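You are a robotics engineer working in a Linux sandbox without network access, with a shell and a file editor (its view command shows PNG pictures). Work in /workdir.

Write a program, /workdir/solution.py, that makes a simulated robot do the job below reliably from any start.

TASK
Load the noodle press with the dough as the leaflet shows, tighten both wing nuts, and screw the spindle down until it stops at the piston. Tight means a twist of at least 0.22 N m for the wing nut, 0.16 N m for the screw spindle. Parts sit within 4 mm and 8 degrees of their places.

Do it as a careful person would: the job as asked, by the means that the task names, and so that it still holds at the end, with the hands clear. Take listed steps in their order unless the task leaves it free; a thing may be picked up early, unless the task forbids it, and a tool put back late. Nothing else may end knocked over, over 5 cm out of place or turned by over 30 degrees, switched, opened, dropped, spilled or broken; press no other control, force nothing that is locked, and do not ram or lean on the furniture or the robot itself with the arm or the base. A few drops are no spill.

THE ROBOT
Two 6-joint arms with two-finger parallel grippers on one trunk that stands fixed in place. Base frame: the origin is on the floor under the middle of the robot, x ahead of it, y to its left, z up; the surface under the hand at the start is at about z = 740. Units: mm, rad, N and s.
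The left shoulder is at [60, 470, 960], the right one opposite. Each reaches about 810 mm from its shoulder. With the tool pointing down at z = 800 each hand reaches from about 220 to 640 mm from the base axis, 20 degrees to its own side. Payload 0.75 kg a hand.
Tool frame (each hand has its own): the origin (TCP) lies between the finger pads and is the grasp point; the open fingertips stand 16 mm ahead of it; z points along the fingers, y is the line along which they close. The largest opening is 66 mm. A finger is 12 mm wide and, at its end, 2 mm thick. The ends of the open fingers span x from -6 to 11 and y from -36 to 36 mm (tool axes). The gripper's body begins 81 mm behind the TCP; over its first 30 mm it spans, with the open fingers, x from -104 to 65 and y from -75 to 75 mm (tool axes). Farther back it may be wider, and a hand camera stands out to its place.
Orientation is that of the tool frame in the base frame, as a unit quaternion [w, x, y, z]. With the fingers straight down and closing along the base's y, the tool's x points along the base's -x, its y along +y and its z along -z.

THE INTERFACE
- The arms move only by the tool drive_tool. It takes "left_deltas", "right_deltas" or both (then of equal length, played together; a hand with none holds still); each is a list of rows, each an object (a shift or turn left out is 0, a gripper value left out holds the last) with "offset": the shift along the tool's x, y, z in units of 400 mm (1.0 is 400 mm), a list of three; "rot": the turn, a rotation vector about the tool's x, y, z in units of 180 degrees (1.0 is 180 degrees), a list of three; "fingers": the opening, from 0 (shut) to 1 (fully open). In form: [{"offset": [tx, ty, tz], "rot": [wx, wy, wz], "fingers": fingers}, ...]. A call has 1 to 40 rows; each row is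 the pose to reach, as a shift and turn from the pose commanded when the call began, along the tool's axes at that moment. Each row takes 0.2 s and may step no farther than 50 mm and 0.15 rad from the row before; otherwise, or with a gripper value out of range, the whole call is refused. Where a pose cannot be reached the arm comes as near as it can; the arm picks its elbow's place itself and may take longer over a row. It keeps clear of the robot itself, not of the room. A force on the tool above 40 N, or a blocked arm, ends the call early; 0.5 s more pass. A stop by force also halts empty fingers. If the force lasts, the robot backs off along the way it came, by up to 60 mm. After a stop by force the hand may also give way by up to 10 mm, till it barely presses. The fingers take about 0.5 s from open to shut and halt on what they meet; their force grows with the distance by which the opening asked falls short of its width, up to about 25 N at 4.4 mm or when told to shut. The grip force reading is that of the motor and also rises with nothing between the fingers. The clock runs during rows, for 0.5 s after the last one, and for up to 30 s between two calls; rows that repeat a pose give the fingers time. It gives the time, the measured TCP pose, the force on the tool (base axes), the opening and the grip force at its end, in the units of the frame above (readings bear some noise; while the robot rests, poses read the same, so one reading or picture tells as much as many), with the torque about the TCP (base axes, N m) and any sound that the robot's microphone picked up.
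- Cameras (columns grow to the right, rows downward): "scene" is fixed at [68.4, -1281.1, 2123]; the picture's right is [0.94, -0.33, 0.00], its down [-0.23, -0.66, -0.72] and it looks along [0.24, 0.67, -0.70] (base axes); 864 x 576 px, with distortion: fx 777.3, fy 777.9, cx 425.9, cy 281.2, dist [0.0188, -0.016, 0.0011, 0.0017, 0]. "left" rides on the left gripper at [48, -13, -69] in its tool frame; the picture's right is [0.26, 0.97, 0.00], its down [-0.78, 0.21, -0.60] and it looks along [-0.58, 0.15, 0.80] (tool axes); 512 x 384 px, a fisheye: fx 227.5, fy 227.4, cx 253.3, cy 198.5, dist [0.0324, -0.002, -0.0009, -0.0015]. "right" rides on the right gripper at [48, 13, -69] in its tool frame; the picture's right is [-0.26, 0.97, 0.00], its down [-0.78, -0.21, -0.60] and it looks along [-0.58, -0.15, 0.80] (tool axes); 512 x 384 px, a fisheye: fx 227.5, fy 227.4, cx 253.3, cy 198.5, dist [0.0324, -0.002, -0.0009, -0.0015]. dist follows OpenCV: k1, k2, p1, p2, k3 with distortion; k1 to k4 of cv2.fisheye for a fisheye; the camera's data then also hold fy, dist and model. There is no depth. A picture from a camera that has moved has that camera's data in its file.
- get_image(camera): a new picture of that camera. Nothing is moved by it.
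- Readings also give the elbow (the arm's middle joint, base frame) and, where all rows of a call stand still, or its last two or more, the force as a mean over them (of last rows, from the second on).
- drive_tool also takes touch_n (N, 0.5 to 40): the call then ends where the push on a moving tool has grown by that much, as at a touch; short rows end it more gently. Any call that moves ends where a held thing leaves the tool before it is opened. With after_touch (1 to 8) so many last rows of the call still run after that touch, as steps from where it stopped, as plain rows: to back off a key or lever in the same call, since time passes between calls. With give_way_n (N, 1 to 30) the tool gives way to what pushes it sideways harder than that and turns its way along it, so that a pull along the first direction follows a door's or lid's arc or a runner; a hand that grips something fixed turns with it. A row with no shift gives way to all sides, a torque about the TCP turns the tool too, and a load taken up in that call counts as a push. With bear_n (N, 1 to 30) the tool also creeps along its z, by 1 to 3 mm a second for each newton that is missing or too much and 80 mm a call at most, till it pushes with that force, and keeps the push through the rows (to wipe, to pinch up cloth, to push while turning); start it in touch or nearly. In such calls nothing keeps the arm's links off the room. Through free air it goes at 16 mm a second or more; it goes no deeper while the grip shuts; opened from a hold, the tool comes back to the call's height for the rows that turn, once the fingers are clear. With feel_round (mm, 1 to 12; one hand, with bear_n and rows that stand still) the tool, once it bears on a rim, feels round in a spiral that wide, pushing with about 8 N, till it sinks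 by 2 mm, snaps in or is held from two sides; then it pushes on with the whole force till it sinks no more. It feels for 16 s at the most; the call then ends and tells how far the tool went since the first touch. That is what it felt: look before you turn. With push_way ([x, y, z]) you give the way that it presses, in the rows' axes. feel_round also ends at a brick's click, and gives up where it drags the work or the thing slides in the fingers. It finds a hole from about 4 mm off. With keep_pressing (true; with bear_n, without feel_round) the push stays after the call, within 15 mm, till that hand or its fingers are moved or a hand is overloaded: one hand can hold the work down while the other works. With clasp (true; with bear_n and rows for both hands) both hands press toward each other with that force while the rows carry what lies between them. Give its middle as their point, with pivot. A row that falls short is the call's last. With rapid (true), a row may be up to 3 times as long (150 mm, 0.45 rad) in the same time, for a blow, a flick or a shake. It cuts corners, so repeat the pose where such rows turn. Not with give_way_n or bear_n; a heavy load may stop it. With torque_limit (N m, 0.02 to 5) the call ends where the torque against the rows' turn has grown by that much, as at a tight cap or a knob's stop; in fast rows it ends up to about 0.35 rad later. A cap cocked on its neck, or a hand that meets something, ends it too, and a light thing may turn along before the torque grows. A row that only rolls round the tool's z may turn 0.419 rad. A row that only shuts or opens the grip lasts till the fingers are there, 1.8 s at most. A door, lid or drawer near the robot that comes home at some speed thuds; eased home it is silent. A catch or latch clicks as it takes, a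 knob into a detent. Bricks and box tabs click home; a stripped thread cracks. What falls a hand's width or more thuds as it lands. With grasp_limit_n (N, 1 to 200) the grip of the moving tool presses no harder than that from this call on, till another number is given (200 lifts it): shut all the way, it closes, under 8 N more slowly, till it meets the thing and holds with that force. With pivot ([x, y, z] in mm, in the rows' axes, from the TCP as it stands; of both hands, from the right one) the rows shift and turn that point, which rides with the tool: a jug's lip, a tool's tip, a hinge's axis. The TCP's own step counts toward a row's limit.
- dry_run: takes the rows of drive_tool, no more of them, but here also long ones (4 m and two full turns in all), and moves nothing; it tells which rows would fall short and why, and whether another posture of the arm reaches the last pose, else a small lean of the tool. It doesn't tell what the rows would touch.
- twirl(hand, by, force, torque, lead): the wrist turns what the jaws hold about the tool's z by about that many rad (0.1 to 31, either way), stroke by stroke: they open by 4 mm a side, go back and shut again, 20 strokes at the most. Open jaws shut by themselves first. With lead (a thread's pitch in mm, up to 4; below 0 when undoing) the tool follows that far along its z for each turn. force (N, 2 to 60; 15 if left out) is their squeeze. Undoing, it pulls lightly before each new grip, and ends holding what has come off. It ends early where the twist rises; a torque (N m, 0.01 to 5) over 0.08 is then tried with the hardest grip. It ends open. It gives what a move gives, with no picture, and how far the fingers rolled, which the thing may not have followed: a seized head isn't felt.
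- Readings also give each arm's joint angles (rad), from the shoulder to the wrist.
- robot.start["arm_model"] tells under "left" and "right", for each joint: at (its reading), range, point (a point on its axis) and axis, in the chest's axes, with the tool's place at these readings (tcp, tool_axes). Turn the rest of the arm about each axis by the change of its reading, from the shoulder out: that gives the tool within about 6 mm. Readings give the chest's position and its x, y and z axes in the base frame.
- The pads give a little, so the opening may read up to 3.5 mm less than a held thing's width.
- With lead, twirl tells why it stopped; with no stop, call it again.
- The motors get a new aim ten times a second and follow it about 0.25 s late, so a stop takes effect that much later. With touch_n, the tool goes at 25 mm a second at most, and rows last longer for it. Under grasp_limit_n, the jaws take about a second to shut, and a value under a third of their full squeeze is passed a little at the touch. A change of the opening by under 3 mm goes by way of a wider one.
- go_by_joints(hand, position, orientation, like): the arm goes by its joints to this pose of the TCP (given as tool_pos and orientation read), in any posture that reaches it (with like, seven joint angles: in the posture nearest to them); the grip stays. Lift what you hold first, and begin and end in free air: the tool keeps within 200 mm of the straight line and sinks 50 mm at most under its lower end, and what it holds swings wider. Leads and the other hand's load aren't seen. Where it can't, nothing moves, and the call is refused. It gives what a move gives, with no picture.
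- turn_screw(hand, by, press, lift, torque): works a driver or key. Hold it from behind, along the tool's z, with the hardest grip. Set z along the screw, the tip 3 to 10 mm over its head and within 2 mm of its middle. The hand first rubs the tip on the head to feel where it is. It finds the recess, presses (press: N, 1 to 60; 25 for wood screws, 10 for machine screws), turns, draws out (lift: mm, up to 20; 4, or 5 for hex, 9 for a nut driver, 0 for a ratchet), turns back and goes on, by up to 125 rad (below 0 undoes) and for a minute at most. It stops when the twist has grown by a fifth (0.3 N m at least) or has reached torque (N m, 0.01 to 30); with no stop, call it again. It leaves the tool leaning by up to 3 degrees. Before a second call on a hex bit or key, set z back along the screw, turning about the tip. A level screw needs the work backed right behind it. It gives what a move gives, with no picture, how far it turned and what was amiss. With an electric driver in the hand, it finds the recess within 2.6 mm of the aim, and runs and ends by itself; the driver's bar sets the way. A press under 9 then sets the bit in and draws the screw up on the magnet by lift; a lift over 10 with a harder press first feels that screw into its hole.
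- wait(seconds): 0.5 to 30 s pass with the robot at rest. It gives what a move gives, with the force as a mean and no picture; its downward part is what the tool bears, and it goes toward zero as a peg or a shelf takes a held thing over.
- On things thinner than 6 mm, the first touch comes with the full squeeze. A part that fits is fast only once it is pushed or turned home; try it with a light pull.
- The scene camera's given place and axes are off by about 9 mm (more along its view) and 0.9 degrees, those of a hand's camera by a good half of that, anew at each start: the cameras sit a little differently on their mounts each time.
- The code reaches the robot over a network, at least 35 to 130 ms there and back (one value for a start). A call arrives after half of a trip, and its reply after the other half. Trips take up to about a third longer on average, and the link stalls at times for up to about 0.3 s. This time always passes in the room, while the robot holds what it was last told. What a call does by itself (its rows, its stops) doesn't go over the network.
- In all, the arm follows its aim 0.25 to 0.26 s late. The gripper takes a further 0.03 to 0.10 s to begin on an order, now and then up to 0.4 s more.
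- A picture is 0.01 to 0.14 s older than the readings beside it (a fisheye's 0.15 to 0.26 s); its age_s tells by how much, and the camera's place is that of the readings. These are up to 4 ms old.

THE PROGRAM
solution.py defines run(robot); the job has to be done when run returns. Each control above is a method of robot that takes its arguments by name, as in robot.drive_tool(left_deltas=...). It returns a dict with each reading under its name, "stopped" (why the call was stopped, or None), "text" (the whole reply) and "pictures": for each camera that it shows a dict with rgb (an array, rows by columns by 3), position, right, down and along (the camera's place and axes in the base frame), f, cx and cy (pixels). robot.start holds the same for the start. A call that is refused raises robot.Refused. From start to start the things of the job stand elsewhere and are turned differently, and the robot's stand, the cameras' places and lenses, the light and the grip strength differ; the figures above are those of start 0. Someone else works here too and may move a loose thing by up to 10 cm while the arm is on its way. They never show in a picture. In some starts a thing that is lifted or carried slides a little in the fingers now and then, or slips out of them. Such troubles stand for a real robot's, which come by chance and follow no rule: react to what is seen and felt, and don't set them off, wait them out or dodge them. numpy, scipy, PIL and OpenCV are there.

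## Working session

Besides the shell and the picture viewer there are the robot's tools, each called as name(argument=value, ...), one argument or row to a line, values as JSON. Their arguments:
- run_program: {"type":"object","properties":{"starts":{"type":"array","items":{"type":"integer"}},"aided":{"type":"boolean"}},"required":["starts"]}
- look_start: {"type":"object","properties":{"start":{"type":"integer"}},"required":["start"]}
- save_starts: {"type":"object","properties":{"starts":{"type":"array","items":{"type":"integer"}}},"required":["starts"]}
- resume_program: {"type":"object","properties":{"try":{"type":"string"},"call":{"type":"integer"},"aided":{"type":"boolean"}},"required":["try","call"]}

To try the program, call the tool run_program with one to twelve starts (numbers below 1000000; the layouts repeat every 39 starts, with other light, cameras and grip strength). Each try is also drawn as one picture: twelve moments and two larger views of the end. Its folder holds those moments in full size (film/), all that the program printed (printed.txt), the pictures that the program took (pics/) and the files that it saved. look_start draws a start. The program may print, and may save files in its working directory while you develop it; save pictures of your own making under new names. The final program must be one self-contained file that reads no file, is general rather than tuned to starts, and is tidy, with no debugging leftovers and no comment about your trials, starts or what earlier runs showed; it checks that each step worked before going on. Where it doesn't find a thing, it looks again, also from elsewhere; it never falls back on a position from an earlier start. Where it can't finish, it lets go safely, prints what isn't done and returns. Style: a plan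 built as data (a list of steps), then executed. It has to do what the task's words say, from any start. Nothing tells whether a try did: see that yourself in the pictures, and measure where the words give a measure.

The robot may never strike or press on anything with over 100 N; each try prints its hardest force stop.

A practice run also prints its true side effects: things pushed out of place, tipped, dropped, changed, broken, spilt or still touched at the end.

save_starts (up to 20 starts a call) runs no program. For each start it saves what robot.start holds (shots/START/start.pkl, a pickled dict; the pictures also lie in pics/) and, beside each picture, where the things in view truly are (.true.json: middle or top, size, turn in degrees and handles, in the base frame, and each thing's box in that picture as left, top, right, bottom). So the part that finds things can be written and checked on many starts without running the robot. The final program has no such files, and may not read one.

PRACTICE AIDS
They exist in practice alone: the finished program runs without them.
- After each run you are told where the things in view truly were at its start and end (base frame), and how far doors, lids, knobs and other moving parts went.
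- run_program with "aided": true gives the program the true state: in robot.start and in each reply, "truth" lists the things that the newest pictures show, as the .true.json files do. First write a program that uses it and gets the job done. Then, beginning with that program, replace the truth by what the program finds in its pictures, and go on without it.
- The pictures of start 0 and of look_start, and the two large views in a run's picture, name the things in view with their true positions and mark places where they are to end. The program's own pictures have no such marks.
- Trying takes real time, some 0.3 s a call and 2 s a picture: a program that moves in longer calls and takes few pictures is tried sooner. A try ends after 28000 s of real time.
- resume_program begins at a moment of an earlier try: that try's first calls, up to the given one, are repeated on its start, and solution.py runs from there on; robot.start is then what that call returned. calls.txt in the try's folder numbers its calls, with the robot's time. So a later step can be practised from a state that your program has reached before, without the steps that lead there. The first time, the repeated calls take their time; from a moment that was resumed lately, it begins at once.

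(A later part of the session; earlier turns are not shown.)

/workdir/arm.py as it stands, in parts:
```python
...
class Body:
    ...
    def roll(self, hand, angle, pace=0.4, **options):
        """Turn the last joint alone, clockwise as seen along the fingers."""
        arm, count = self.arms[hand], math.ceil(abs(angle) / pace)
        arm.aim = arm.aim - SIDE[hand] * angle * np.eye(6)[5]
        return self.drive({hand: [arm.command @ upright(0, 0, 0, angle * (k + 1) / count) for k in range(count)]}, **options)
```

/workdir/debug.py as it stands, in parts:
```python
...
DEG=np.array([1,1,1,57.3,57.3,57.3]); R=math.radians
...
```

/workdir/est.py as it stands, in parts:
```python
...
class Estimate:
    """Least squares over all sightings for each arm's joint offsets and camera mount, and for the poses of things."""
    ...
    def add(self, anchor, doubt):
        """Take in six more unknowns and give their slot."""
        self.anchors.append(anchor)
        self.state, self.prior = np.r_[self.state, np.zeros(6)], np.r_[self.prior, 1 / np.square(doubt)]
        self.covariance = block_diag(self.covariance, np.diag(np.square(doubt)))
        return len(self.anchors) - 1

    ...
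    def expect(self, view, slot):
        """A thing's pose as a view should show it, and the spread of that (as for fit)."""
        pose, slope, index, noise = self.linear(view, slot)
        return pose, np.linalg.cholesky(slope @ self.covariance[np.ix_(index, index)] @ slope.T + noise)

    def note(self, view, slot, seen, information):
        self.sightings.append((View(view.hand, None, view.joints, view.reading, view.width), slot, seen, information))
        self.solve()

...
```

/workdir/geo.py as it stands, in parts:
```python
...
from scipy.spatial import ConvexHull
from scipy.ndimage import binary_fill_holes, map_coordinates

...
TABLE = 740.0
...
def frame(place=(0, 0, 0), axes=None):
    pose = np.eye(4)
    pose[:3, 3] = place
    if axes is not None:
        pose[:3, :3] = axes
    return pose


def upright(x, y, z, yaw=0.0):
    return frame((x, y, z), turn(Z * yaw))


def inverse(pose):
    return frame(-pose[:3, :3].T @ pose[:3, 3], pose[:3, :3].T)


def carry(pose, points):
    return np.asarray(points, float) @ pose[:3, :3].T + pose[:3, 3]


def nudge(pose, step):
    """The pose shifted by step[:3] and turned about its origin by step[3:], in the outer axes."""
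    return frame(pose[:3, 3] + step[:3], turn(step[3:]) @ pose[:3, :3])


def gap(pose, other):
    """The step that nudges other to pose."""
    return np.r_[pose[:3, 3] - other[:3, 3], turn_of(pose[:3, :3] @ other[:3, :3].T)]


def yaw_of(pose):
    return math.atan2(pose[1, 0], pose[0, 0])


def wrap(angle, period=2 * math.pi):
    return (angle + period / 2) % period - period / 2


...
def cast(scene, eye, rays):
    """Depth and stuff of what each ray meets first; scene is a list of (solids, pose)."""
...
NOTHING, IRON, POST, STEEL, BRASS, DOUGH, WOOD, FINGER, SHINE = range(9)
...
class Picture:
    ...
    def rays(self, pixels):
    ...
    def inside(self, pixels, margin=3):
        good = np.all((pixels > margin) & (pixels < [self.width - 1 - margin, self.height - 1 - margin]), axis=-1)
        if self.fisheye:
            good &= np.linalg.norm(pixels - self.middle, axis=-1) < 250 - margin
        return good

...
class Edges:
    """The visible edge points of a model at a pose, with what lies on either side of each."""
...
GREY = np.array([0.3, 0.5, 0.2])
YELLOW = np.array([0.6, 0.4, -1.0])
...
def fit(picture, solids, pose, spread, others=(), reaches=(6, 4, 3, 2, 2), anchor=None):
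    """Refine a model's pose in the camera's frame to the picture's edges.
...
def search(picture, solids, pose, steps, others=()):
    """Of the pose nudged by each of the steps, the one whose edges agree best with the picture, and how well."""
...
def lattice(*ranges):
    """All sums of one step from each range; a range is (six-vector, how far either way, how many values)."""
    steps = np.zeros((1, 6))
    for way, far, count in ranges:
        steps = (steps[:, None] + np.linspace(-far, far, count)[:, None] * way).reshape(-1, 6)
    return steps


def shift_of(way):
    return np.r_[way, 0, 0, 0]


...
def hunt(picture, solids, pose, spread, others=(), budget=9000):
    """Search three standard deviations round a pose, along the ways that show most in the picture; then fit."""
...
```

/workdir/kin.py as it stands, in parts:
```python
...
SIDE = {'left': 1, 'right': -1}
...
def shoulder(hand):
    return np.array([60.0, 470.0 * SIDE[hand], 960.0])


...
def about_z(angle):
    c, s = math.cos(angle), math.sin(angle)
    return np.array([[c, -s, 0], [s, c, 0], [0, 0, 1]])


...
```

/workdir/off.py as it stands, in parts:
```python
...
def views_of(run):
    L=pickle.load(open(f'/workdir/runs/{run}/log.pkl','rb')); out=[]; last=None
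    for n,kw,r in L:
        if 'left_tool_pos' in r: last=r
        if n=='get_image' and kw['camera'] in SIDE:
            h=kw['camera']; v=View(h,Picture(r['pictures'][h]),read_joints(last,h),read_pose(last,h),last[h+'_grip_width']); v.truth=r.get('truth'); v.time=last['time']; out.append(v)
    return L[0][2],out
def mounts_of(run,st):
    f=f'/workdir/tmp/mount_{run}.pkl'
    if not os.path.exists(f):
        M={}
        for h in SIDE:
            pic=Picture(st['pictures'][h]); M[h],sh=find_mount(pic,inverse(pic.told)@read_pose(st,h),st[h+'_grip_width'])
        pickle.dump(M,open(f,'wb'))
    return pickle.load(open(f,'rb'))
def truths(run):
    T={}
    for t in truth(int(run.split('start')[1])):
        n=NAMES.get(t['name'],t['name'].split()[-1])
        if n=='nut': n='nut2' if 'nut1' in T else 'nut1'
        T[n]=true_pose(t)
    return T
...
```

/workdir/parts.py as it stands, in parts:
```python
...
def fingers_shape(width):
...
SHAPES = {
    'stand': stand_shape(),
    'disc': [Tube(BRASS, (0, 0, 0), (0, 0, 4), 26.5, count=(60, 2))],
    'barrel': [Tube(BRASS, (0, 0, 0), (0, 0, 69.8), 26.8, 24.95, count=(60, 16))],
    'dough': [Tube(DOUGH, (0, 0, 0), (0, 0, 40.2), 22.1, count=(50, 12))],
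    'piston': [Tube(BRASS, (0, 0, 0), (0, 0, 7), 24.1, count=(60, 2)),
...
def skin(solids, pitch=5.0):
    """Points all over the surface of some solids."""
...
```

```bash
cd /workdir && cat > find.py <<'E'
from geo import *
from kin import *
from est import *
from parts import *


# ---------------------------------------------------------------- finding things

CELL, LAYER = 4.0, 10.0
GRID_X, GRID_Y, GRID_Z = np.arange(160, 980, CELL), np.arange(-680, 680, CELL), TABLE + np.arange(5, 100, LAYER)
GRID = np.stack(np.meshgrid(GRID_X, GRID_Y, [0.0], indexing='ij'), axis=-1)[:, :, 0]


def find_mount(picture, told, width):
    """Where a hand's camera truly sits in the tool's frame, from the outline of the open fingers."""
    fingers = fingers_shape(width)
    grid = lattice((shift_of(X), 18, 25), (shift_of(Y), 18, 25), (shift_of(Z), 2.5, 3))
    found = [search(picture, fingers, nudge(told, shift_of(Z * depth)), grid) for depth in np.linspace(-28, 28, 9)]
    fits = [fit(picture, fingers, pose, np.diag([5, 5, 5, 0.005, 0.005, 0.005]), (), (8, 6, 4, 3, 2, 2), told)
            for pose, _ in sorted(found, key=lambda f: -f[1])[:3]]
    return inverse(max(fits, key=lambda f: f[1])[0])


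def unhidden(picture, scene):
    """Which pixels show neither a thing of the scene nor the lens's rim."""
    pixels = np.stack(np.meshgrid(np.arange(1.5, picture.width, 4), np.arange(1.5, picture.height, 4)), axis=-1)
    depth, _ = cast(scene, np.zeros(3), picture.rays(pixels.reshape(-1, 2)))
    clear = np.isinf(depth).reshape(pixels.shape[:2]) & picture.inside(pixels, 0)
    return cv2.resize(cv2.erode(clear.astype(np.uint8), np.ones((3, 3))), (picture.width, picture.height),
                      interpolation=cv2.INTER_NEAREST) > 0


def shown_at(picture, camera, clear, height):
    """The cells of the grid that a picture shows at that height, and the rows and columns of their pixels."""
    cells = np.nonzero(np.linalg.norm(GRID[..., :2] - camera[:2, 3], axis=-1) < 480)
    pixels = picture.pixels(carry(inverse(camera), GRID[cells] + Z * height))
    cols, rows = np.rint(np.clip(pixels, 0, [picture.width - 1, picture.height - 1])).astype(int).T
    shown = picture.inside(pixels) & clear[rows, cols]
    return (cells[0][shown], cells[1][shown]), (rows[shown], cols[shown])


def likeness(picture, camera, clear):
    """For each stuff, how much each pixel looks like it rather than like the table."""
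    cells, pixels = shown_at(picture, camera, clear, TABLE)
    shade = np.log(picture.colour + 8)
    middle = shade[pixels][(np.abs(GRID[cells][:, :2] - [480, 0]) < [170, 480]).all(axis=1)]
    ratio = shade - np.median(middle if len(middle) > 50 else shade[clear], axis=0)
    plain = (clear & (np.abs(ratio @ GREY) < 0.4) & (np.abs(ratio @ YELLOW) < 0.12)).astype(np.float32)
    ratio -= cv2.blur(ratio * plain[..., None], (71, 71)) / (cv2.blur(plain, (71, 71))[..., None] + 0.03)
    speck = np.abs((shade - np.log(cv2.medianBlur(picture.rgb, 25) + 8.0)) @ GREY)
    dark, white, yellow, red, speck = (np.clip(value, 0, 1) for value in (
        ratio @ GREY / -0.45, ratio @ GREY / 0.3, (ratio @ YELLOW - 0.1) / 0.35,
        (ratio[..., 0] - ratio[..., 1] - 0.25) / 0.15, speck / 0.25))
    steel = speck * (1 - yellow)
    return {IRON: dark * (1 - yellow), POST: steel, STEEL: steel, SHINE: np.maximum(steel, white * (1 - yellow)),
            BRASS: np.maximum(yellow * (1 - red), 0.5 * white), DOUGH: white * (1 - yellow), WOOD: red}


def likely_poses(sights, kind, rest, period, allowed, most):
    """The likeliest poses of a thing that rests so and looks the same when turned by period.

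    sights holds (picture, camera, unhidden pixels, likeness); each level slice of the thing is matched
    against what all pictures together show at that height.
    """
    slices = {}
    for solid in SHAPES[kind]:
        points = carry(rest, skin([solid], 3.0))
        for height in GRID_Z:
            slices.setdefault((height, solid.stuff), []).extend(points[np.abs(points[:, 2] - height) <= LAYER / 2])
    slices = {key: np.array(points) for key, points in slices.items() if len(points) > 12}
    reach = max(np.linalg.norm(points[:, :2], axis=1).max() for points in slices.values())
    half, yaws = int(reach / CELL) + 8, np.arange(0, period + 1e-6, min(18 / reach, 0.5))
    scores = np.zeros((len(yaws),) + GRID.shape[:2], np.float32)
    for (height, stuff), points in slices.items():
        total, count = np.zeros(GRID.shape[:2], np.float32), np.full(GRID.shape[:2], 0.5, np.float32)
        for picture, camera, clear, like in sights:
            cells, pixels = shown_at(picture, camera, clear, height)
            total[cells] += like[stuff][pixels]
            count[cells] += 1
        for score, yaw in zip(scores, yaws):
            shape = np.zeros((2 * half + 1, 2 * half + 1), np.float32)
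            shape[tuple(np.rint(points @ about_z(yaw).T / CELL)[:, :2].astype(int).T + half)] = 1
            shape = shape if stuff == IRON else binary_fill_holes(shape).astype(np.float32)
            margin = cv2.dilate(shape, np.ones((9, 9))) - cv2.dilate(shape, np.ones((3, 3)))
            score += cv2.filter2D(total / count, -1, shape / shape.sum() - margin / margin.sum()) / len(slices)
    best, found = np.where(allowed, scores.max(axis=0), -1), []
    for _ in range(most):
        i, j = np.unravel_index(best.argmax(), best.shape)
        found.append((upright(GRID_X[i], GRID_Y[j], 0, yaws[scores[:, i, j].argmax()]) @ rest, best[i, j]))
        best[max(i - 5, 0):i + 6, max(j - 5, 0):j + 6] = -1
    return found


def table_edge(sights, behind):
    """The x of the table's front edge: the strongest long straight edge that lies before the given x."""
    steps = []
    for picture, camera, clear, _ in sights:
        cells, pixels = shown_at(picture, camera, clear, TABLE)
        laid = np.full(GRID.shape, np.nan)
        laid[cells] = np.log(picture.colour[pixels] + 8)
        steps.append(np.minimum(np.linalg.norm(laid[2:] - laid[:-2], axis=-1), 0.25)[:, np.abs(GRID_Y) < 450])
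    steps = np.hstack(steps)
    profile = np.nansum(steps, axis=1) / (np.isfinite(steps).sum(axis=1) + 20)
    profile = (profile - np.roll(profile, -4))[GRID_X[1:-1] < behind]
    return GRID_X[1:-1][profile.argmax()]
E
cat > world.py <<'E'
from geo import *
from kin import *
from est import *
from parts import *
from find import *


# ---------------------------------------------------------------- what is known to be where

SURE = 0.4
AT_REST = np.array([1, 1, 0.3, 0.002, 0.002, 1])


def kind_of(name):
    return name.split()[0]


class World:
    """The things found so far: those that stand somewhere, and the one in a hand."""

    def __init__(self, estimate):
        self.estimate, self.slots, self.edge = estimate, {}, GRID_X[0]
        self.hand = self.held = self.hold = None

    def at(self, name):
        return self.estimate.pose(self.slots[name])

    def expect_at(self, name, pose, shift, spin, doubt=AT_REST):
        """Take a thing to be within about shift and spin of this pose, whatever was seen of it before."""
        self.slots[name] = self.estimate.add(pose, doubt * [shift, shift, 1, 1, 1, spin])

    def scene(self, view, *skip):
        """The fingers and the known things, in a view's camera frame."""
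        back, mount = inverse(self.estimate.camera(view)), inverse(self.estimate.mount(view.hand))
        scene = [(SHAPES[kind_of(name)], back @ self.at(name)) for name in self.slots if name not in skip]
        if self.hand == view.hand and self.held not in skip:
            scene.append((SHAPES[kind_of(self.held)], mount @ self.hold))
        return scene + [(fingers_shape(view.width), mount)]

    def sight(self, view, name, least=SURE):
        """Look for a thing near where it is expected, take in what is seen, and give how well its outline fits."""
        pose, spread = self.estimate.expect(view, self.slots[name])
        seen, share, information = hunt(view.picture, SHAPES[kind_of(name)], pose, spread, self.scene(view, name))
        if share > least:
            self.estimate.note(view, self.slots[name], seen, information)
        return share

    def best_views(self, views, name, pose):
        """The views in the order of how much of a thing's outline they would show at that pose, and how large."""
        def merit(view):
            seen = inverse(self.estimate.camera(view)) @ pose
            edges = Edges(view.picture, SHAPES[kind_of(name)], seen, self.scene(view, name))
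            return len(edges.points) / np.linalg.norm(seen[:3, 3])
        return sorted(views, key=merit, reverse=True)

    def sights(self, views, *skip):
        sights = []
        for view in views:
            camera, clear = self.estimate.camera(view), unhidden(view.picture, self.scene(view, *skip))
            sights.append((view.picture, camera, clear, likeness(view.picture, camera, clear)))
        return sights

    def find(self, name, views):
        """Search the whole table for a thing; gives whether it was found."""
        kind = kind_of(name)
        self.slots.pop(name, None)
        sights, tried = self.sights(views, 'block'), []
        allowed = (GRID[..., 0] > self.edge + 8) & (np.abs(GRID[..., 1]) < 620)
        for rest, period in RESTS[kind]:
            for pose, score in likely_poses(sights, kind, rest, period, allowed, 3):
                self.expect_at(name, pose, 3, 0.08 if period else 1e-3)
                shares = [self.sight(view, name, 1) for view in self.best_views(views, name, pose)[:2]]
                tried.append((np.mean(shares) + score, np.mean(shares), pose, period))
        _, share, pose, period = max(tried, key=lambda entry: entry[0])
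        self.tried = tried
        if share < SURE:
            del self.slots[name]
            return False
        self.expect_at(name, pose, 3, 0.08 if period else 1e-3)
        for view in self.best_views(views, name, pose)[:3]:
            self.sight(view, name)
        return True
E
cat >> parts.py <<'E'
STANDING = frame(Z * TABLE)
RESTS = {
    'stand': [(STANDING, 2 * math.pi)],
    'leaflet': [(upright(0, 0, TABLE, -0.6), 1.2)],
    'block': [(STANDING, math.pi)],
    'saucer': [(STANDING, 0)],
    'disc': [(frame(Z * (TABLE + 40)), 0)],
    'barrel': [(STANDING, 0)],
    'dough': [(STANDING, 0)],
    'piston': [(STANDING, 0)],
    'bar': [(STANDING, math.pi)],
    'nut': [(STANDING, math.pi)],
    'spindle': [(STANDING, math.pi)],
}
E
cat > tmp/a.py <<'E'
import sys; sys.path.insert(0,'/workdir')
from off import *
from world import *
for run in sys.argv[1:]:
    st,V=views_of(run); TR=truths(run); W=World(Estimate(mounts_of(run,st))); t0=time.time()
    first=[V[4]] if run[:3]=='030' else [V[4],V[1],V[0]]
    for v in first:
        if W.find('stand',[v]): break
    else: print(run,'NO STAND',[(round(a,2),round(b,2)) for a,b,_,_ in W.tried]); continue
    sh=[W.sight(v,'stand') for v in W.best_views(V,'stand',W.at('stand'))[:8]]
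    W.edge=table_edge(W.sights(V,'stand'),W.at('stand')[0,3]-70)
    print(run,'t',round(time.time()-t0,1),'stand',gap(W.at('stand'),TR['stand'])*DEG,np.array(sh),'edge',W.edge-TR['stand'][0,3])
    for n in ('leaflet','barrel','dough','disc','spindle','block','bar','piston','saucer','nut 1','nut 2'):
        t=time.time(); ok=W.find(n,V); o=''
        for m,s,T,per in sorted(W.tried,key=lambda e:-e[0]):
            if ok and not o: T=W.at(n)
            k=min(TR,key=lambda n:np.linalg.norm(TR[n][:2,3]-T[:2,3])); d=np.linalg.norm(TR[k][:2,3]-T[:2,3])
            o+=f' | {m-s:.2f}+{s:.2f} '+(f'{k} {d:.0f}'+(f' y{wrap(yaw_of(T)-yaw_of(TR[k])-(k=="leaflet")*math.pi/2,math.pi)*57.3:.0f}' if per and n[:3]==k[:3] else '') if d<40 else f'({T[0,3]:.0f},{T[1,3]:.0f})')
        print(f'  {n:8s}{time.time()-t:.1f}',int(ok),o)
E
python3 tmp/a.py 030_start4 030_start9 & python3 tmp/a.py 030_start18 029_start35 > tmp/o2; wait; cat tmp/o2
```

```text
030_start4 t 5.7 stand [-2.36 -0.68  0.01  0.12  0.05 -0.08] [0.77 0.77 0.81 0.74 0.77 0.79 0.83 0.81] edge -208.0
  leaflet 2.2 0  | 0.14+0.37 dough 38 | 0.13+0.35 (264,104) | 0.14+0.34 (268,128)
  barrel  1.5 1  | 0.50+0.74 barrel 3 | 0.42+0.32 disc 5 | 0.31+0.10 piston 5
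  dough   1.5 1  | 0.60+0.93 dough 3 | 0.39+0.14 (928,240) | 0.39+0.10 (904,128)
  disc    1.5 1  | 0.59+0.96 disc 4 | 0.32+0.31 piston 9 | 0.31+0.17 (416,-364)
  spindle 3.1 1  | 0.37+0.70 spindle 2 y-0 | 0.28+0.21 (960,-364) | 0.25+0.16 (916,-52)
  block   1.4 1  | 0.26+0.80 block 3 y-1 | 0.25+0.38 spindle 13 | 0.22+0.10 spindle 21
  bar     1.8 1  | 0.49+0.56 bar 2 y-1 | 0.41+0.28 bar 26 y1 | 0.42+0.24 bar 24 y1
  piston  1.6 1  | 0.39+0.65 piston 4 | 0.33+0.23 (944,-200) | 0.26+0.23 piston 17
  saucer  1.2 1  | 0.52+0.97 saucer 4 | 0.32+0.29 (596,-44) | 0.36+0.06 saucer 18
  nut 1   1.9 1  | 0.43+0.96 nut1 4 y3 | 0.44+0.91 nut2 5 y1 | 0.36+0.28 (564,-12)
  nut 2   2.1 1  | 0.44+0.91 nut2 3 y-0 | 0.34+0.57 (928,-176) | 0.36+0.27 (564,-12)
030_start9 t 6.5 stand [-0.5   0.09  0.03  0.14  0.11 -0.05] [0.76 0.74 0.8  0.81 0.79 0.78 0.77 0.76] edge -238.0
  leaflet 2.4 1  | 0.14+0.72 leaflet 1 y-1 | 0.11+0.29 leaflet 34 y11 | 0.13+0.26 (272,-412)
  barrel  1.6 1  | 0.50+0.83 barrel 4 | 0.41+0.19 disc 7 | 0.38+0.15 piston 2
  dough   1.3 1  | 0.65+0.89 dough 1 | 0.30+0.29 (936,296) | 0.38+0.13 saucer 18
  disc    1.3 1  | 0.62+0.90 disc 3 | 0.35+0.37 piston 2 | 0.34+0.18 bar 32
  spindle 2.7 1  | 0.30+0.62 spindle 4 y-0 | 0.25+0.16 (672,-616) | 0.20+0.10 stand 10
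  block   1.8 1  | 0.31+0.87 spindle 27 | 0.26+0.25 spindle 15 | 0.28+0.14 spindle 26
  bar     1.8 1  | 0.53+0.86 bar 1 y0 | 0.45+0.36 bar 23 y-2 | 0.43+0.34 bar 28 y-2
  piston  1.8 1  | 0.35+0.83 piston 1 | 0.32+0.79 piston 17 | 0.18+0.78 piston 21
  saucer  2.0 1  | 0.44+0.97 saucer 2 | 0.29+0.54 saucer 20 | 0.29+0.07 saucer 29
  nut 1   2.0 1  | 0.42+0.83 nut1 0 y0 | 0.37+0.37 disc 35 | 0.33+0.33 (676,-616)
  nut 2   1.7 0  | 0.37+0.37 disc 35 | 0.34+0.32 (680,-616) | 0.33+0.27 (908,-88)
030_start18 t 5.9 stand [ -0.32  -8.01  -0.03  -0.13   0.03 119.44] [0.54 0.58 0.55 0.47 0.61 0.62 0.64 0.75] edge -240.0
  leaflet 2.4 1  | 0.14+0.85 (838,-233) | 0.16+0.80 (852,-236) | 0.13+0.52 (860,-208)
  barrel  1.6 1  | 0.50+0.74 barrel 8 | 0.42+0.29 disc 4 | 0.39+0.11 piston 16
  dough   1.4 1  | 0.68+0.92 dough 4 | 0.32+0.23 saucer 18 | 0.37+0.16 saucer 17
  disc    2.0 1  | 0.71+0.92 disc 6 | 0.41+0.38 piston 19 | 0.30+0.22 bar 35
  spindle 3.4 1  | 0.23+0.60 spindle 7 y-1 | 0.20+0.13 nut1 7 | 0.19+0.12 (520,-92)
  block   1.5 1  | 0.23+0.83 spindle 26 | 0.21+0.29 spindle 24 | 0.28+0.17 spindle 25
  bar     2.3 1  | 0.55+0.81 bar 12 y-0 | 0.44+0.41 bar 31 y3 | 0.45+0.38 bar 34 y3
  piston  1.9 1  | 0.42+0.84 piston 9 | 0.16+0.79 piston 28 | 0.33+0.17 piston 25
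  saucer  1.7 1  | 0.45+0.95 saucer 8 | 0.30+0.46 saucer 19 | 0.35+0.09 saucer 16
  nut 1   2.0 1  | 0.40+0.89 nut2 11 y3 | 0.35+0.94 nut1 6 y13 | 0.37+0.26 disc 40
  nut 2   2.0 1  | 0.36+0.94 nut1 8 y1 | 0.39+0.19 disc 36 | 0.31+0.21 disc 34
029_start35 t 6.0 stand [ -3.2   -3.83  -0.     0.03  -0.04 119.89] [0.45 0.57 0.63 0.61 0.48 0.39 0.64 0.68] edge -242.0
  leaflet 2.1 1  | 0.14+0.92 (862,-174) | 0.14+0.84 (880,-196) | 0.13+0.28 (828,-180)
  barrel  1.5 1  | 0.48+0.75 barrel 4 | 0.44+0.22 disc 4 | 0.32+0.14 piston 7
  dough   1.4 1  | 0.62+0.87 dough 4 | 0.42+0.24 (484,352) | 0.32+0.21 (488,328)
  disc    1.3 1  | 0.69+0.91 disc 2 | 0.27+0.35 piston 17 | 0.34+0.26 bar 26
  spindle 2.7 1  | 0.23+0.65 spindle 2 y-0 | 0.31+0.13 (636,-616) | 0.26+0.13 dough 30
  block   1.6 1  | 0.36+0.87 spindle 29 | 0.25+0.25 disc 40 | 0.24+0.14 spindle 27
  bar     2.0 1  | 0.59+0.72 bar 5 y-0 | 0.51+0.30 bar 26 y-2 | 0.51+0.28 bar 22 y-2
  piston  2.4 1  | 0.34+0.79 piston 4 | 0.24+0.79 piston 15 | 0.15+0.05 (492,340)
  saucer  1.2 1  | 0.40+0.96 (467,337) | 0.27+0.95 (464,360) | 0.29+0.10 (488,360)
  nut 1   2.3 1  | 0.36+0.88 nut1 5 y-2 | 0.35+0.58 nut2 11 y6 | 0.47+0.18 dough 30
  nut 2   1.6 1  | 0.35+0.59 nut2 5 y1 | 0.33+0.35 (612,28) | 0.47+0.17 dough 30
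```

```bash
cd /workdir && python3 - <<'E'
s=open('find.py').read()
a=s.index("    slices = {}\n"); b=s.index("    best, found =")
s=s[:a]+'''    slices = {}
    for solid in SHAPES[kind]:
        points = carry(rest, skin([solid], 3.0))
        for height in GRID_Z:
            cut = points[np.abs(points[:, 2] - height) <= LAYER / 2]
            if len(cut) > 5:
                slices.setdefault((height, solid.stuff), []).append(cut)
    reach = max(np.linalg.norm(cut[:, :2], axis=1).max() for cuts in slices.values() for cut in cuts)
    half, yaws = int(reach / CELL) + 8, np.arange(0, period + 1e-6, min(15 / reach, 0.5))
    scores = np.zeros((len(yaws),) + GRID.shape[:2], np.float32)
    for (height, stuff), cuts in slices.items():
        total, count = np.zeros(GRID.shape[:2], np.float32), np.full(GRID.shape[:2], 0.5, np.float32)
        for picture, camera, clear, like in sights:
            cells, pixels = shown_at(picture, camera, clear, height)
            total[cells] += like[stuff][pixels]
            count[cells] += 1
        for score, yaw in zip(scores, yaws):
            shape = np.zeros((2 * half + 1, 2 * half + 1), np.float32)
            for cut in cuts:
                corners = np.rint(cut @ about_z(yaw).T / CELL)[:, [1, 0]].astype(np.int32) + half
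                cv2.fillConvexPoly(shape, cv2.convexHull(np.ascontiguousarray(corners)), 1)
            margin = cv2.dilate(shape, np.ones((9, 9))) - cv2.dilate(shape, np.ones((3, 3)))
            score += cv2.filter2D(total / count, -1, shape / shape.sum() - margin / margin.sum()) / len(slices)
'''+s[b:]
s=s.replace("    return GRID_X[1:-1][profile.argmax()]","    print(np.round(profile*100).astype(int).tolist())\n    return GRID_X[1:-1][profile.argmax()]")
open('find.py','w').write(s)
s=open('geo.py').read().replace("binary_fill_holes, ",""); open('geo.py','w').write(s)
s=open('parts.py').read().replace("'stand': [(STANDING, 2 * math.pi)],","'stand': [(upright(0, 0, TABLE, k * 2 * math.pi / 3 - 1), 2 * math.pi / 3) for k in range(3)],"); open('parts.py','w').write(s)
s=open('world.py').read()
a=s.index("    def find(self")
s=s[:a]+'''    def find(self, name, views, checks=None):
        """Search the table for a thing in some views and prove it in the checks; gives whether it was found."""
        kind, checks, tried = kind_of(name), checks or views, []
        self.slots.pop(name, None)
        sights = self.sights(views, *['block'] * (kind in ('disc', 'spindle')))
        near = np.min([np.linalg.norm(GRID - shoulder(hand) * [1, 1, 0], axis=-1) for hand in SIDE], axis=0)
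        allowed = (GRID[..., 0] > self.edge + 8) & (np.abs(GRID[..., 1]) < 620) & ((near < 770) | (kind == 'leaflet'))
        for rest, period in RESTS[kind]:
            tried += [(score, pose, period) for pose, score in likely_poses(sights, kind, rest, period, allowed, 4)]
        tried.sort(key=lambda entry: -entry[0])
        best = (SURE + 0.15, None, None)
        self.tried = []
        for score, pose, period in tried[:5]:
            if score > 0.7 * tried[0][0]:
                self.expect_at(name, pose, 3, 0.08 if period else 1e-3)
                share = np.mean([self.sight(view, name, 1) for view in self.best_views(checks, name, pose)[:3]])
                best = max(best, (share + 0.5 * score, pose, period), key=lambda entry: entry[0])
                self.tried.append((share + score, share, pose, period))
        _, pose, period = best
        if pose is None:
            del self.slots[name]
            return False
        self.expect_at(name, pose, 3, 0.08 if period else 1e-3)
        for view in self.best_views(checks, name, pose)[:3]:
            self.sight(view, name)
        return True
'''
open('world.py','w').write(s)
s=open('tmp/a.py').read().replace("W.find('stand',[v])","W.find('stand',[v],V)").replace("""    print(run,'t',""","""    print('  ',[(round(a-b,2),round(b,2)) for a,b,_,_ in TRIED]); print(run,'t',""").replace("    sh=[W.sight","    TRIED=W.tried; sh=[W.sight").replace("k=min(TR,key=lambda n:np.linalg.norm(TR[n][:2,3]-T[:2,3]))","k=min(TR,key=lambda q:np.linalg.norm(TR[q][:2,3]-T[:2,3])-30*(q[:3]==n[:3]))")
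open('tmp/a.py','w').write(s)
E
python3 tmp/a.py 030_start4 030_start9 & python3 tmp/a.py 030_start18 029_start35 > tmp/o2; wait; cat tmp/o2 | sed 's/np.float64//g;s/np.float32//g'
```

```text
[-20, -15, -1, 15, 17, 11, -7, -15, -18, -14, 9, 21, 21, 20, 6, 1, -1, -1, -1, -1, -1, -1, -1, 0, 0, 0, -1, -1, -1, -1, -1, -1, -1, 0, 0, 0, 0, 0, 0, 1, 0, 0, -1, -2, -1, -1]
   [(np.float64(0.24), np.float64(0.78)), (np.float64(0.19), np.float64(0.43)), (np.float64(0.19), np.float64(0.54)), (np.float64(0.19), np.float64(0.57)), (np.float64(0.18), np.float64(0.37))]
030_start4 t 13.5 stand [-3.54  0.43  0.01  0.14  0.08 -0.  ] [0.78 0.77 0.8  0.77 0.74 0.81 0.79 0.83] edge -208.0
  leaflet 2.6 0  | 0.25+0.11 (848,384) | 0.23+0.12 (856,432) | 0.24+0.04 (848,408) | 0.23+0.03 (852,360)
  barrel  1.8 1  | 0.50+0.78 barrel 3 | 0.41+0.34 disc 1
  dough   1.4 1  | 0.57+0.89 dough 3
  disc    1.3 1  | 0.58+0.95 disc 3
  spindle 2.4 1  | 0.37+0.69 spindle 1 y-1
  block   1.7 1  | 0.31+0.81 block 2 y-1 | 0.26+0.49 spindle 4
  bar     2.2 1  | 0.49+0.63 bar 3 y-1 | 0.42+0.29 bar 24 y-1 | 0.41+0.29 bar 31 y-1
  piston  1.6 1  | 0.39+0.69 piston 3
  saucer  1.4 1  | 0.53+0.97 saucer 3
  nut 1   2.1 1  | 0.45+0.97 nut1 4 y3 | 0.43+0.76 nut2 11 y1 | 0.34+0.28 (588,-308) | 0.37+0.25 (564,-8)
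  nut 2   2.0 1  | 0.42+0.76 nut2 3 y-0 | 0.34+0.31 (588,-308) | 0.37+0.25 (564,-8) | 0.33+0.27 (588,-336)
[-1, -1, -1, 0, 0, 1, 1, 1, 1, 0, -1, -6, -17, -18, -11, 7, 19, 20, 14, 1, 0, 0, 0, -1, -2, -1, -1, 0, 1, 0, 0, -1, -2, -2, -2, -2, -2, -1, -1, 0, 1, 1, 1, 1, 1, 1, 1, 2, 2, 2, 1, 1, 0, -1, -2, -2, -3, -3, -2]
   [(np.float64(0.32), np.float64(0.77)), (np.float64(0.31), np.float64(0.52)), (np.float64(0.28), np.float64(0.5))]
030_start9 t 9.5 stand [-1.28 -0.75  0.04  0.1   0.16 -0.25] [0.75 0.74 0.8  0.81 0.8  0.78 0.76 0.82] edge -238.0
  leaflet 2.1 0  | 0.25+0.27 (628,-468) | 0.27+0.18 (620,-444) | 0.26+0.11 (620,-420) | 0.25+0.04 (860,352)
  barrel  1.3 1  | 0.49+0.85 barrel 4 | 0.40+0.17 disc 7 | 0.37+0.15 piston 2
  dough   1.0 1  | 0.63+0.88 dough 0
  disc    1.0 1  | 0.61+0.90 disc 3
  spindle 2.8 1  | 0.30+0.62 spindle 4 y-0 | 0.24+0.18 (672,-616) | 0.22+0.19 (812,-416)
  block   1.3 1  | 0.35+0.83 spindle 27 | 0.29+0.47 spindle 2 | 0.25+0.45 spindle 25 | 0.27+0.15 spindle 29
  bar     2.0 1  | 0.51+0.84 bar 1 y0 | 0.45+0.38 bar 23 y-4 | 0.43+0.34 bar 28 y-4 | 0.40+0.35 (396,-372)
  piston  1.6 1  | 0.35+0.82 piston 0 | 0.32+0.83 piston 17
  saucer  1.3 1  | 0.45+0.97 saucer 2 | 0.34+0.30 (604,-136)
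  nut 1   1.5 1  | 0.46+0.84 nut1 1 y0 | 0.33+0.29 (560,-500) | 0.32+0.26 (580,-96)
  nut 2   1.9 1  | 0.32+0.87 nut2 2 y-2 | 0.32+0.32 (560,-500) | 0.30+0.29 (568,-420) | 0.32+0.26 (580,-96)
[1, 1, -1, 0, -3, 2, -2, -3, 0, -4, 0, 2, 1, 3, 1, -1, -1, -1, -2, -2, -1, 0, 0, -4, -11, -12, -5, 9, 16, 17, 11, 0, 0, 0, 0, -1, -2, -2, -2, -1, 0, 1, 1, 1, 0, -1, -1, -2, -1, -1, 0, 0, 0, 0, 0, 0, 1, 1, 1, 2, 2, 2, 1, 1, 0, -1, -1, -1, -2, -2, -2]
   [((0.3), (0.55)), ((0.29), (0.8)), ((0.24), (0.56))]
030_start18 t 10.8 stand [-3.22 -5.39 -0.06 -0.15 -0.15  0.06] [0.77 0.81 0.81 0.75 0.82 0.77 0.88 0.84] edge -240.0
  leaflet 2.6 1  | 0.32+0.62 (840,-229) | 0.29+0.50 (848,-304) | 0.32+0.16 (824,-200) | 0.31+0.12 (816,-176)
  barrel  1.7 1  | 0.50+0.74 barrel 9 | 0.43+0.19 disc 4 | 0.39+0.14 piston 15
  dough   1.2 1  | 0.67+0.93 dough 7
  disc    1.1 1  | 0.71+0.93 disc 7
  spindle 2.6 1  | 0.22+0.58 spindle 7 y-1 | 0.20+0.12 nut1 9
  block   1.9 1  | 0.34+0.85 spindle 27 | 0.25+0.54 spindle 13 | 0.26+0.18 spindle 40 | 0.28+0.11 spindle 11
  bar     2.2 1  | 0.56+0.80 bar 11 y0 | 0.46+0.37 bar 36 y6 | 0.46+0.35 bar 30 y6
  piston  1.7 1  | 0.42+0.83 piston 8 | 0.32+0.60 piston 22
  saucer  1.6 1  | 0.47+0.96 saucer 9 | 0.33+0.07 saucer 18
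  nut 1   2.0 1  | 0.36+0.94 nut1 8 y-2 | 0.40+0.86 nut2 13 y10
  nut 2   1.9 1  | 0.42+0.86 nut2 10 y3
[12, 11, 0, -1, -2, -1, -1, 0, 0, -2, -1, -2, -1, -1, 0, 2, 1, 1, -2, -3, -2, -3, 2, -2, -2, 0, 0, 5, 4, 2, -3, -5, -6, -3, -1, 1, -3, -9, -10, -1, 11, 18, 19, 8, 1, 0, 0, -1, -2, -2, -2, -2, -1, 0, 0, 1, 0, 0, -1, -2, -2, -2, -2, -1, 0, 0, 1, 0, 1, 1, 1, 1, 1, 1, 1, 1, 1, 1, 1, 0, 0, -1, -2, -2]
   [((0.26), (0.55)), ((0.26), (0.8)), ((0.21), (0.55)), ((0.19), (0.55))]
029_start35 t 11.1 stand [-1.37  0.57 -0.04  0.14 -0.05  0.3 ] [0.8  0.79 0.79 0.77 0.79 0.59 0.8  0.94] edge -238.0
  leaflet 2.0 1  | 0.24+0.62 (850,-170) | 0.24+0.55 (864,-164) | 0.26+0.22 (808,-160) | 0.25+0.11 (780,-152)
  barrel  1.6 1  | 0.48+0.75 barrel 6 | 0.34+0.38 barrel 28 | 0.43+0.20 disc 6
  dough   1.6 1  | 0.59+0.80 dough 5 | 0.42+0.22 (484,352)
  disc    0.7 1  | 0.69+0.93 disc 3
  spindle 2.0 1  | 0.25+0.65 spindle 3 y-0 | 0.30+0.18 (636,-612) | 0.25+0.09 dough 31
  block   1.0 1  | 0.36+0.81 disc 30
  bar     2.0 1  | 0.58+0.77 bar 8 y0 | 0.48+0.42 bar 30 y3 | 0.51+0.28 bar 18 y3 | 0.45+0.34 (488,-324)
  piston  1.5 1  | 0.33+0.80 piston 5
  saucer  1.3 1  | 0.41+0.96 (464,339)
  nut 1   1.0 0  | 0.50+0.23 dough 28
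  nut 2   1.0 0  | 0.50+0.23 dough 28
```

```bash
cd /workdir && for r in 012_start8 014_start8 016_start8 017_start8 018_start4 019_start4 022_start4 025_start4 027_start4; do echo "== $r"; sed -n '/^TRUTH=/,$p' runs/$r/solution.py | tail -n +2 | cut -c1-260; done 2>/dev/null | head -150
```

```text
== 012_start8
def run(robot):
    d=resume(robot,'011_start8/disc_in')
    try:
        h='left'; d.loosen('disc',pose=lifted(d.at('stand'),83)); d.band[h]=BAND.copy()
        # resync test
        T=d.cmd[h]; r=d.call('dry_run',left_deltas=[dict(offset=[0,0,0])]); print(r['text'])
        r=d.call('dry_run',left_deltas=[dict(offset=[-2,0,0])]); print(r['text'][:600])
        T=d.tocmd(h,pointing((430,200,1030),0)); x,y,z,w=Rotation.from_matrix(T[:3,:3]).as_quat()
        d.call('go_by_joints',hand=h,position=list(T[:3,3]),orientation=[w,x,y,z]); d.cmd[h]=T; d.show(h); d.extra()
        d.by(h,Z*0)
        g,b=best_grasp(d,h,'barrel',52,8,66,58,lifted(d.at('stand'),87),need=3)
        d.pick(h,'barrel',g,66); G=d.held[h][1]
        a=best_spin(d,h,58,G,lifted(d.at('stand'),87),['barrel'])
        goal=lambda: d.at('stand')@upright(0,0,RING_TOP,a)
        d.carry_to(h,goal,130); d.go(h,lifted(goal()@inverse(G),30),step=15,hold=1)
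        d.line_up(h,goal,12); T=d.line_up(h,goal,4); d.view(h); d.tell('barrel','stand')
        print((d.pose(h)@d.held[h][1])[:3,3]); d.keep('barrel_over')
        for k in range(5):
            d.by(h,-Z*4); print((d.pose(h)@d.held[h][1])[:3,3])
        d.view(h); d.tell('barrel','stand')
    finally: d.save()
== 014_start8
def run(robot):
    d=resume(robot,'013_start8/barrel_over')
    try:
        h='left'
        def where(): print((d.pose(h)@d.held[h][1])[:3,3])
        down=d.cmd[h][:3,:3].T@(-Z)
        d.rows(h,[d.cmd[h]]*3,bear_n=8,feel_round=5,push_way=list(down)); where(); print(d.last['text'][:1500])
        d.view(h); d.tell('barrel','stand')
        d.by(h,Z*0); where()
        d.rows(h,[d.cmd[h]]*5,bear_n=5,push_way=list(down)); where()
        d.by(h,Z*0); where()
        d.view(h); d.tell('barrel','stand'); d.keep('barrel_in')
    finally: d.save()
== 016_start8
def run(robot):
    d=resume(robot,'013_start8/barrel_over')
    try:
        h='left'
        def where(): print((d.pose(h)@d.held[h][1])[:3,3])
        goal=lambda: d.at('stand')@upright(0,0,RING_TOP,R(175))
        peck(d,h,goal,tries=20); d.view(h); d.tell('barrel','stand')
        d.by(h,-Z*6); where(); d.grip(h,60); d.view(h); d.tell('barrel','stand','disc')
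        d.loosen('barrel',pose=lifted(d.at('stand'),87)); d.held.pop(h); d.band[h]=BAND.copy()
        T=d.pose(h); d.go(h,lifted(T,30),step=10); d.jmove(h,within_reach(h,lifted(T,110))); d.sight(d.view(h),'barrel'); d.tell('barrel'); d.keep('barrel_in')
        g,b=best_grasp(d,h,'dough',28,8,60,48,lifted(d.at('stand'),130),need=3)
        d.pick(h,'dough',g,60); G=d.held[h][1]; d.keep('dough_held')
        a=best_spin(d,h,50,G,lifted(d.at('stand'),130),['dough'])
        goal=lambda: d.at('barrel')@upright(0,0,70,a)
        d.carry_to(h,goal,55); d.go(h,lifted(goal()@inverse(G),20),step=15,hold=1)
        peck(d,h,goal,ref='barrel'); d.by(h,-Z*20,step=5); where(); d.view(h); d.tell('dough')
        d.grip(h,52); d.view(h); d.tell('dough','barrel','stand'); d.held.pop(h); d.loosen('dough',pose=lifted(d.at('stand'),87)); d.band[h]=BAND.copy()
        T=d.pose(h); d.go(h,lifted(T,30),step=10); d.jmove(h,within_reach(h,lifted(T,110))); d.view(h); d.keep('dough_in')
    finally: d.save()
== 017_start8
def run(robot):
    d=resume(robot,'016_start8/barrel_in')
    try:
        h='left'; d.loud=False
        def where(): print((d.pose(h)@d.held[h][1])[:3,3])
        g,b=best_grasp(d,h,'dough',28,8,60,48,lifted(d.at('stand'),135),need=3)
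        d.pick(h,'dough',g,60); G=d.held[h][1]; d.keep('dough_held'); print(d.last[h+'_grip_width'])
        a=best_spin(d,h,50,G,lifted(d.at('stand'),135),['dough'])
        goal=lambda: d.at('barrel')@upright(0,0,70,a)
        d.carry_to(h,goal,55); d.go(h,lifted(goal()@inverse(G),20),step=15,hold=1)
        peck(d,h,goal,ref='barrel'); d.by(h,-Z*20,step=5); where(); d.view(h); d.tell('dough')
        d.grip(h,52); d.show(h); d.view(h); d.tell('dough','barrel','stand'); d.held.pop(h); d.loosen('dough',pose=lifted(d.at('stand'),87)); d.band[h]=BAND.copy()
        T=d.pose(h); d.go(h,lifted(T,30),step=10); d.jmove(h,within_reach(h,lifted(T,110))); d.view(h); d.jmove(h,park(h)); d.keep('dough_in')
        h='right'
        g,b=best_grasp(d,h,'piston',27,8,40,24,lifted(d.at('stand'),135),need=3)
        d.pick(h,'piston',g,40); G=d.held[h][1]; d.keep('piston_held')
        a=best_spin(d,h,24,G,lifted(d.at('stand'),135),['piston'])
        goal=lambda: d.at('barrel')@upright(0,0,70,a)
        d.carry_to(h,goal,55); d.go(h,lifted(goal()@inverse(G),20),step=15,hold=1)
        peck(d,h,goal,ref='barrel'); d.by(h,-Z*18,step=5); where(); d.view(h); d.tell('piston')
        d.grip(h,26); d.show(h); d.view(h); d.tell('dough','barrel','piston'); d.held.pop(h); d.loosen('piston',pose=lifted(d.at('stand'),132)); d.band[h]=BAND.copy()
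        T=d.pose(h); d.go(h,lifted(T,30),step=10); d.jmove(h,within_reach(h,lifted(T,110))); d.view(h); d.jmove(h,park(h)); d.keep('piston_in')
    finally: d.save()
== 018_start4
def run(robot):
    d=P(robot)
    try:
        d.loud=False; d.begin(TRUTH); d.keep('cal'); d.loud=True
        S=d.at('stand'); G={}
        for h in SIDE:
            k=SIDE[h]; a=-k*R(65)
            T=tip_at(carry(S,(0,58*k,135)),a+math.pi,R(55),a,6); G[h]=T
            print(h,'stretch',stretch(h,T),'room',clearance(hand_shape(h,36),T,obstacles(d)),joints_for(h,T))
            if abs(joints_for(h,T)[5])>2.9: T=tip_at(carry(S,(0,58*k,135)),a,R(55),a,6); G[h]=T; print('unflipped',clearance(hand_shape(h,36),T,obstacles(d)),joints_for(h,T))
            d.jmove(h,lifted(back(T,60),50),36/66); d.go(h,back(T,40),hold=1); d.sight(d.view(h),'stand'); d.go(h,back(T,10),step=10); d.settle(h,T,tol=1.2,ztol=3)
        rows2(d,{h:[d.cmd[h]]*3 for h in SIDE},0); d.view('left'); d.tell('stand'); d.keep('posts')
        for k in range(4): by2(d,Z*10,2,2); d.view('left'); d.tell('stand')
        by2(d,(-10,-70,0),7,2); d.view('left'); d.tell('stand'); d.call('get_image',camera='scene')
        for k in range(2): by2(d,-Z*20,4,2); d.view('left'); d.tell('stand')
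        rows2(d,{h:[d.cmd[h]]*3 for h in SIDE},36/66)
        rows2(d,{h:[back(d.cmd[h],10*k) for k in range(1,6)] for h in SIDE})
        d.loosen('stand',(5,5,.2,.002,.002,.05),nudge(S,np.r_[-10,-70,0,0,0,0]))
        d.loud=False
        for h in SIDE: d.sight(d.view(h),'stand'); d.jmove(h,lifted(d.pose(h),80)); d.sight(d.view(h),'stand'); d.jmove(h,park(h))
        d.tell('stand'); d.keep('moved')
    finally: d.save()
== 019_start4
def run(robot):
    d=resume(robot,'018_start4/moved'); d.slot={}; del d.E
    try:
        for t in TRUTH:
            if t['name']=='press stand': t['centre']=[436,-99,844]; t['yaw']=-89
        d.loud=False; d.begin(TRUTH,pickle.load(open('/workdir/runs/018_start4/log.pkl','rb'))[0][2]); d.keep('cal')
        h='right'
        d.pick(h,'bar',lambda O:tip_at(O[:3,3]+Z*2,wrap(yaw_of(O)-R(45),math.pi)+R(45),0,0,11),44); G=d.held[h][1]; d.keep('bar_held'); print(d.last[h+'_grip_width'])
        a=max((R(90),R(-90)),key=lambda a:-abs(joints_for(h,d.at('stand')@upright(0,0,208,a)@inverse(G))[5]))
        goal=lambda: d.at('stand')@upright(0,0,208,a)
        d.carry_to(h,goal,30); d.go(h,lifted(goal()@inverse(G),20),step=15,hold=1); d.keep('bar_over')
        peck(d,h,goal,depth=8,sink=5); d.view(h); d.tell('bar','stand'); d.loud=True
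        d.by(h,-Z*22,step=5); print((d.pose(h)@d.held[h][1])[:3,3]); d.view(h); d.tell('bar','stand')
        d.grip(h,36); d.view(h); d.tell('bar','stand'); d.held.pop(h); d.loosen('bar',pose=d.at('stand')@upright(0,0,181,a)); d.band[h]=BAND.copy(); d.loud=False
        T=d.pose(h); d.go(h,lifted(T,30),step=10); d.jmove(h,within_reach(h,lifted(T,90))); d.view(h); d.keep('bar_on')
    finally: d.save()
== 022_start4
def nuts(d):
    for t in d.truth:
        if t['name'] in('wing nut','press stand') and t['centre'][2]>800: print('   TRUE',t['name'],t['centre'],t['yaw'],'tilt',t['tilt'],t['foot_top_z'])
def roll(T,a): return T@upright(0,0,0,a)
def run(robot):
    d=resume(robot,'020_start4/nut_turned'); d.n=142
    try:
        h='right'; d.loud=False; d.held.pop(h); d.band[h]=BAND.copy()
        N=d.at('stand')@upright(0,-58,202)
        T=pointing(N[:3,3]+Z*(4+15.3),R(177))
        if joints_for(h,T)[5]>0: pass
        print(joints_for(h,T),joints_for(h,roll(T,math.pi/2)))
        d.go(h,lifted(d.pose(h),25)); d.jmove(h,lifted(T,25)); d.go(h,lifted(T,10),step=8); d.settle(h,T,tol=.8,n=3); d.loud=True; d.keep('at_nut')
        C=d.cmd[h]
        for k in range(10):
            d.rows(h,[C]*2,0,grasp_limit_n=15)
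            P_=lifted(C,0 if k<4 else -3)
            d.rows(h,[roll(P_,math.pi*j/8) for j in range(1,9)]); d.view(h); nuts(d)
            d.loud=False; d.rows(h,[d.cmd[h]],52/66); d.rows(h,[roll(C,math.pi*j/8) for j in range(7,-1,-1)]); d.loud=True
        d.keep('some')
    finally: d.save()
== 025_start4
def nuts(d):
    for t in d.truth:
        if t['name'] in('press stand','screw spindle','parts block'): print('   TRUE',t['name'],t['centre'],t['yaw'],'tilt',t['tilt'],t['foot_top_z'])
def roll(T,a): return T@upright(0,0,0,a)
def run(robot):
    d=resume(robot,'023_start4/tight')
    try:
```

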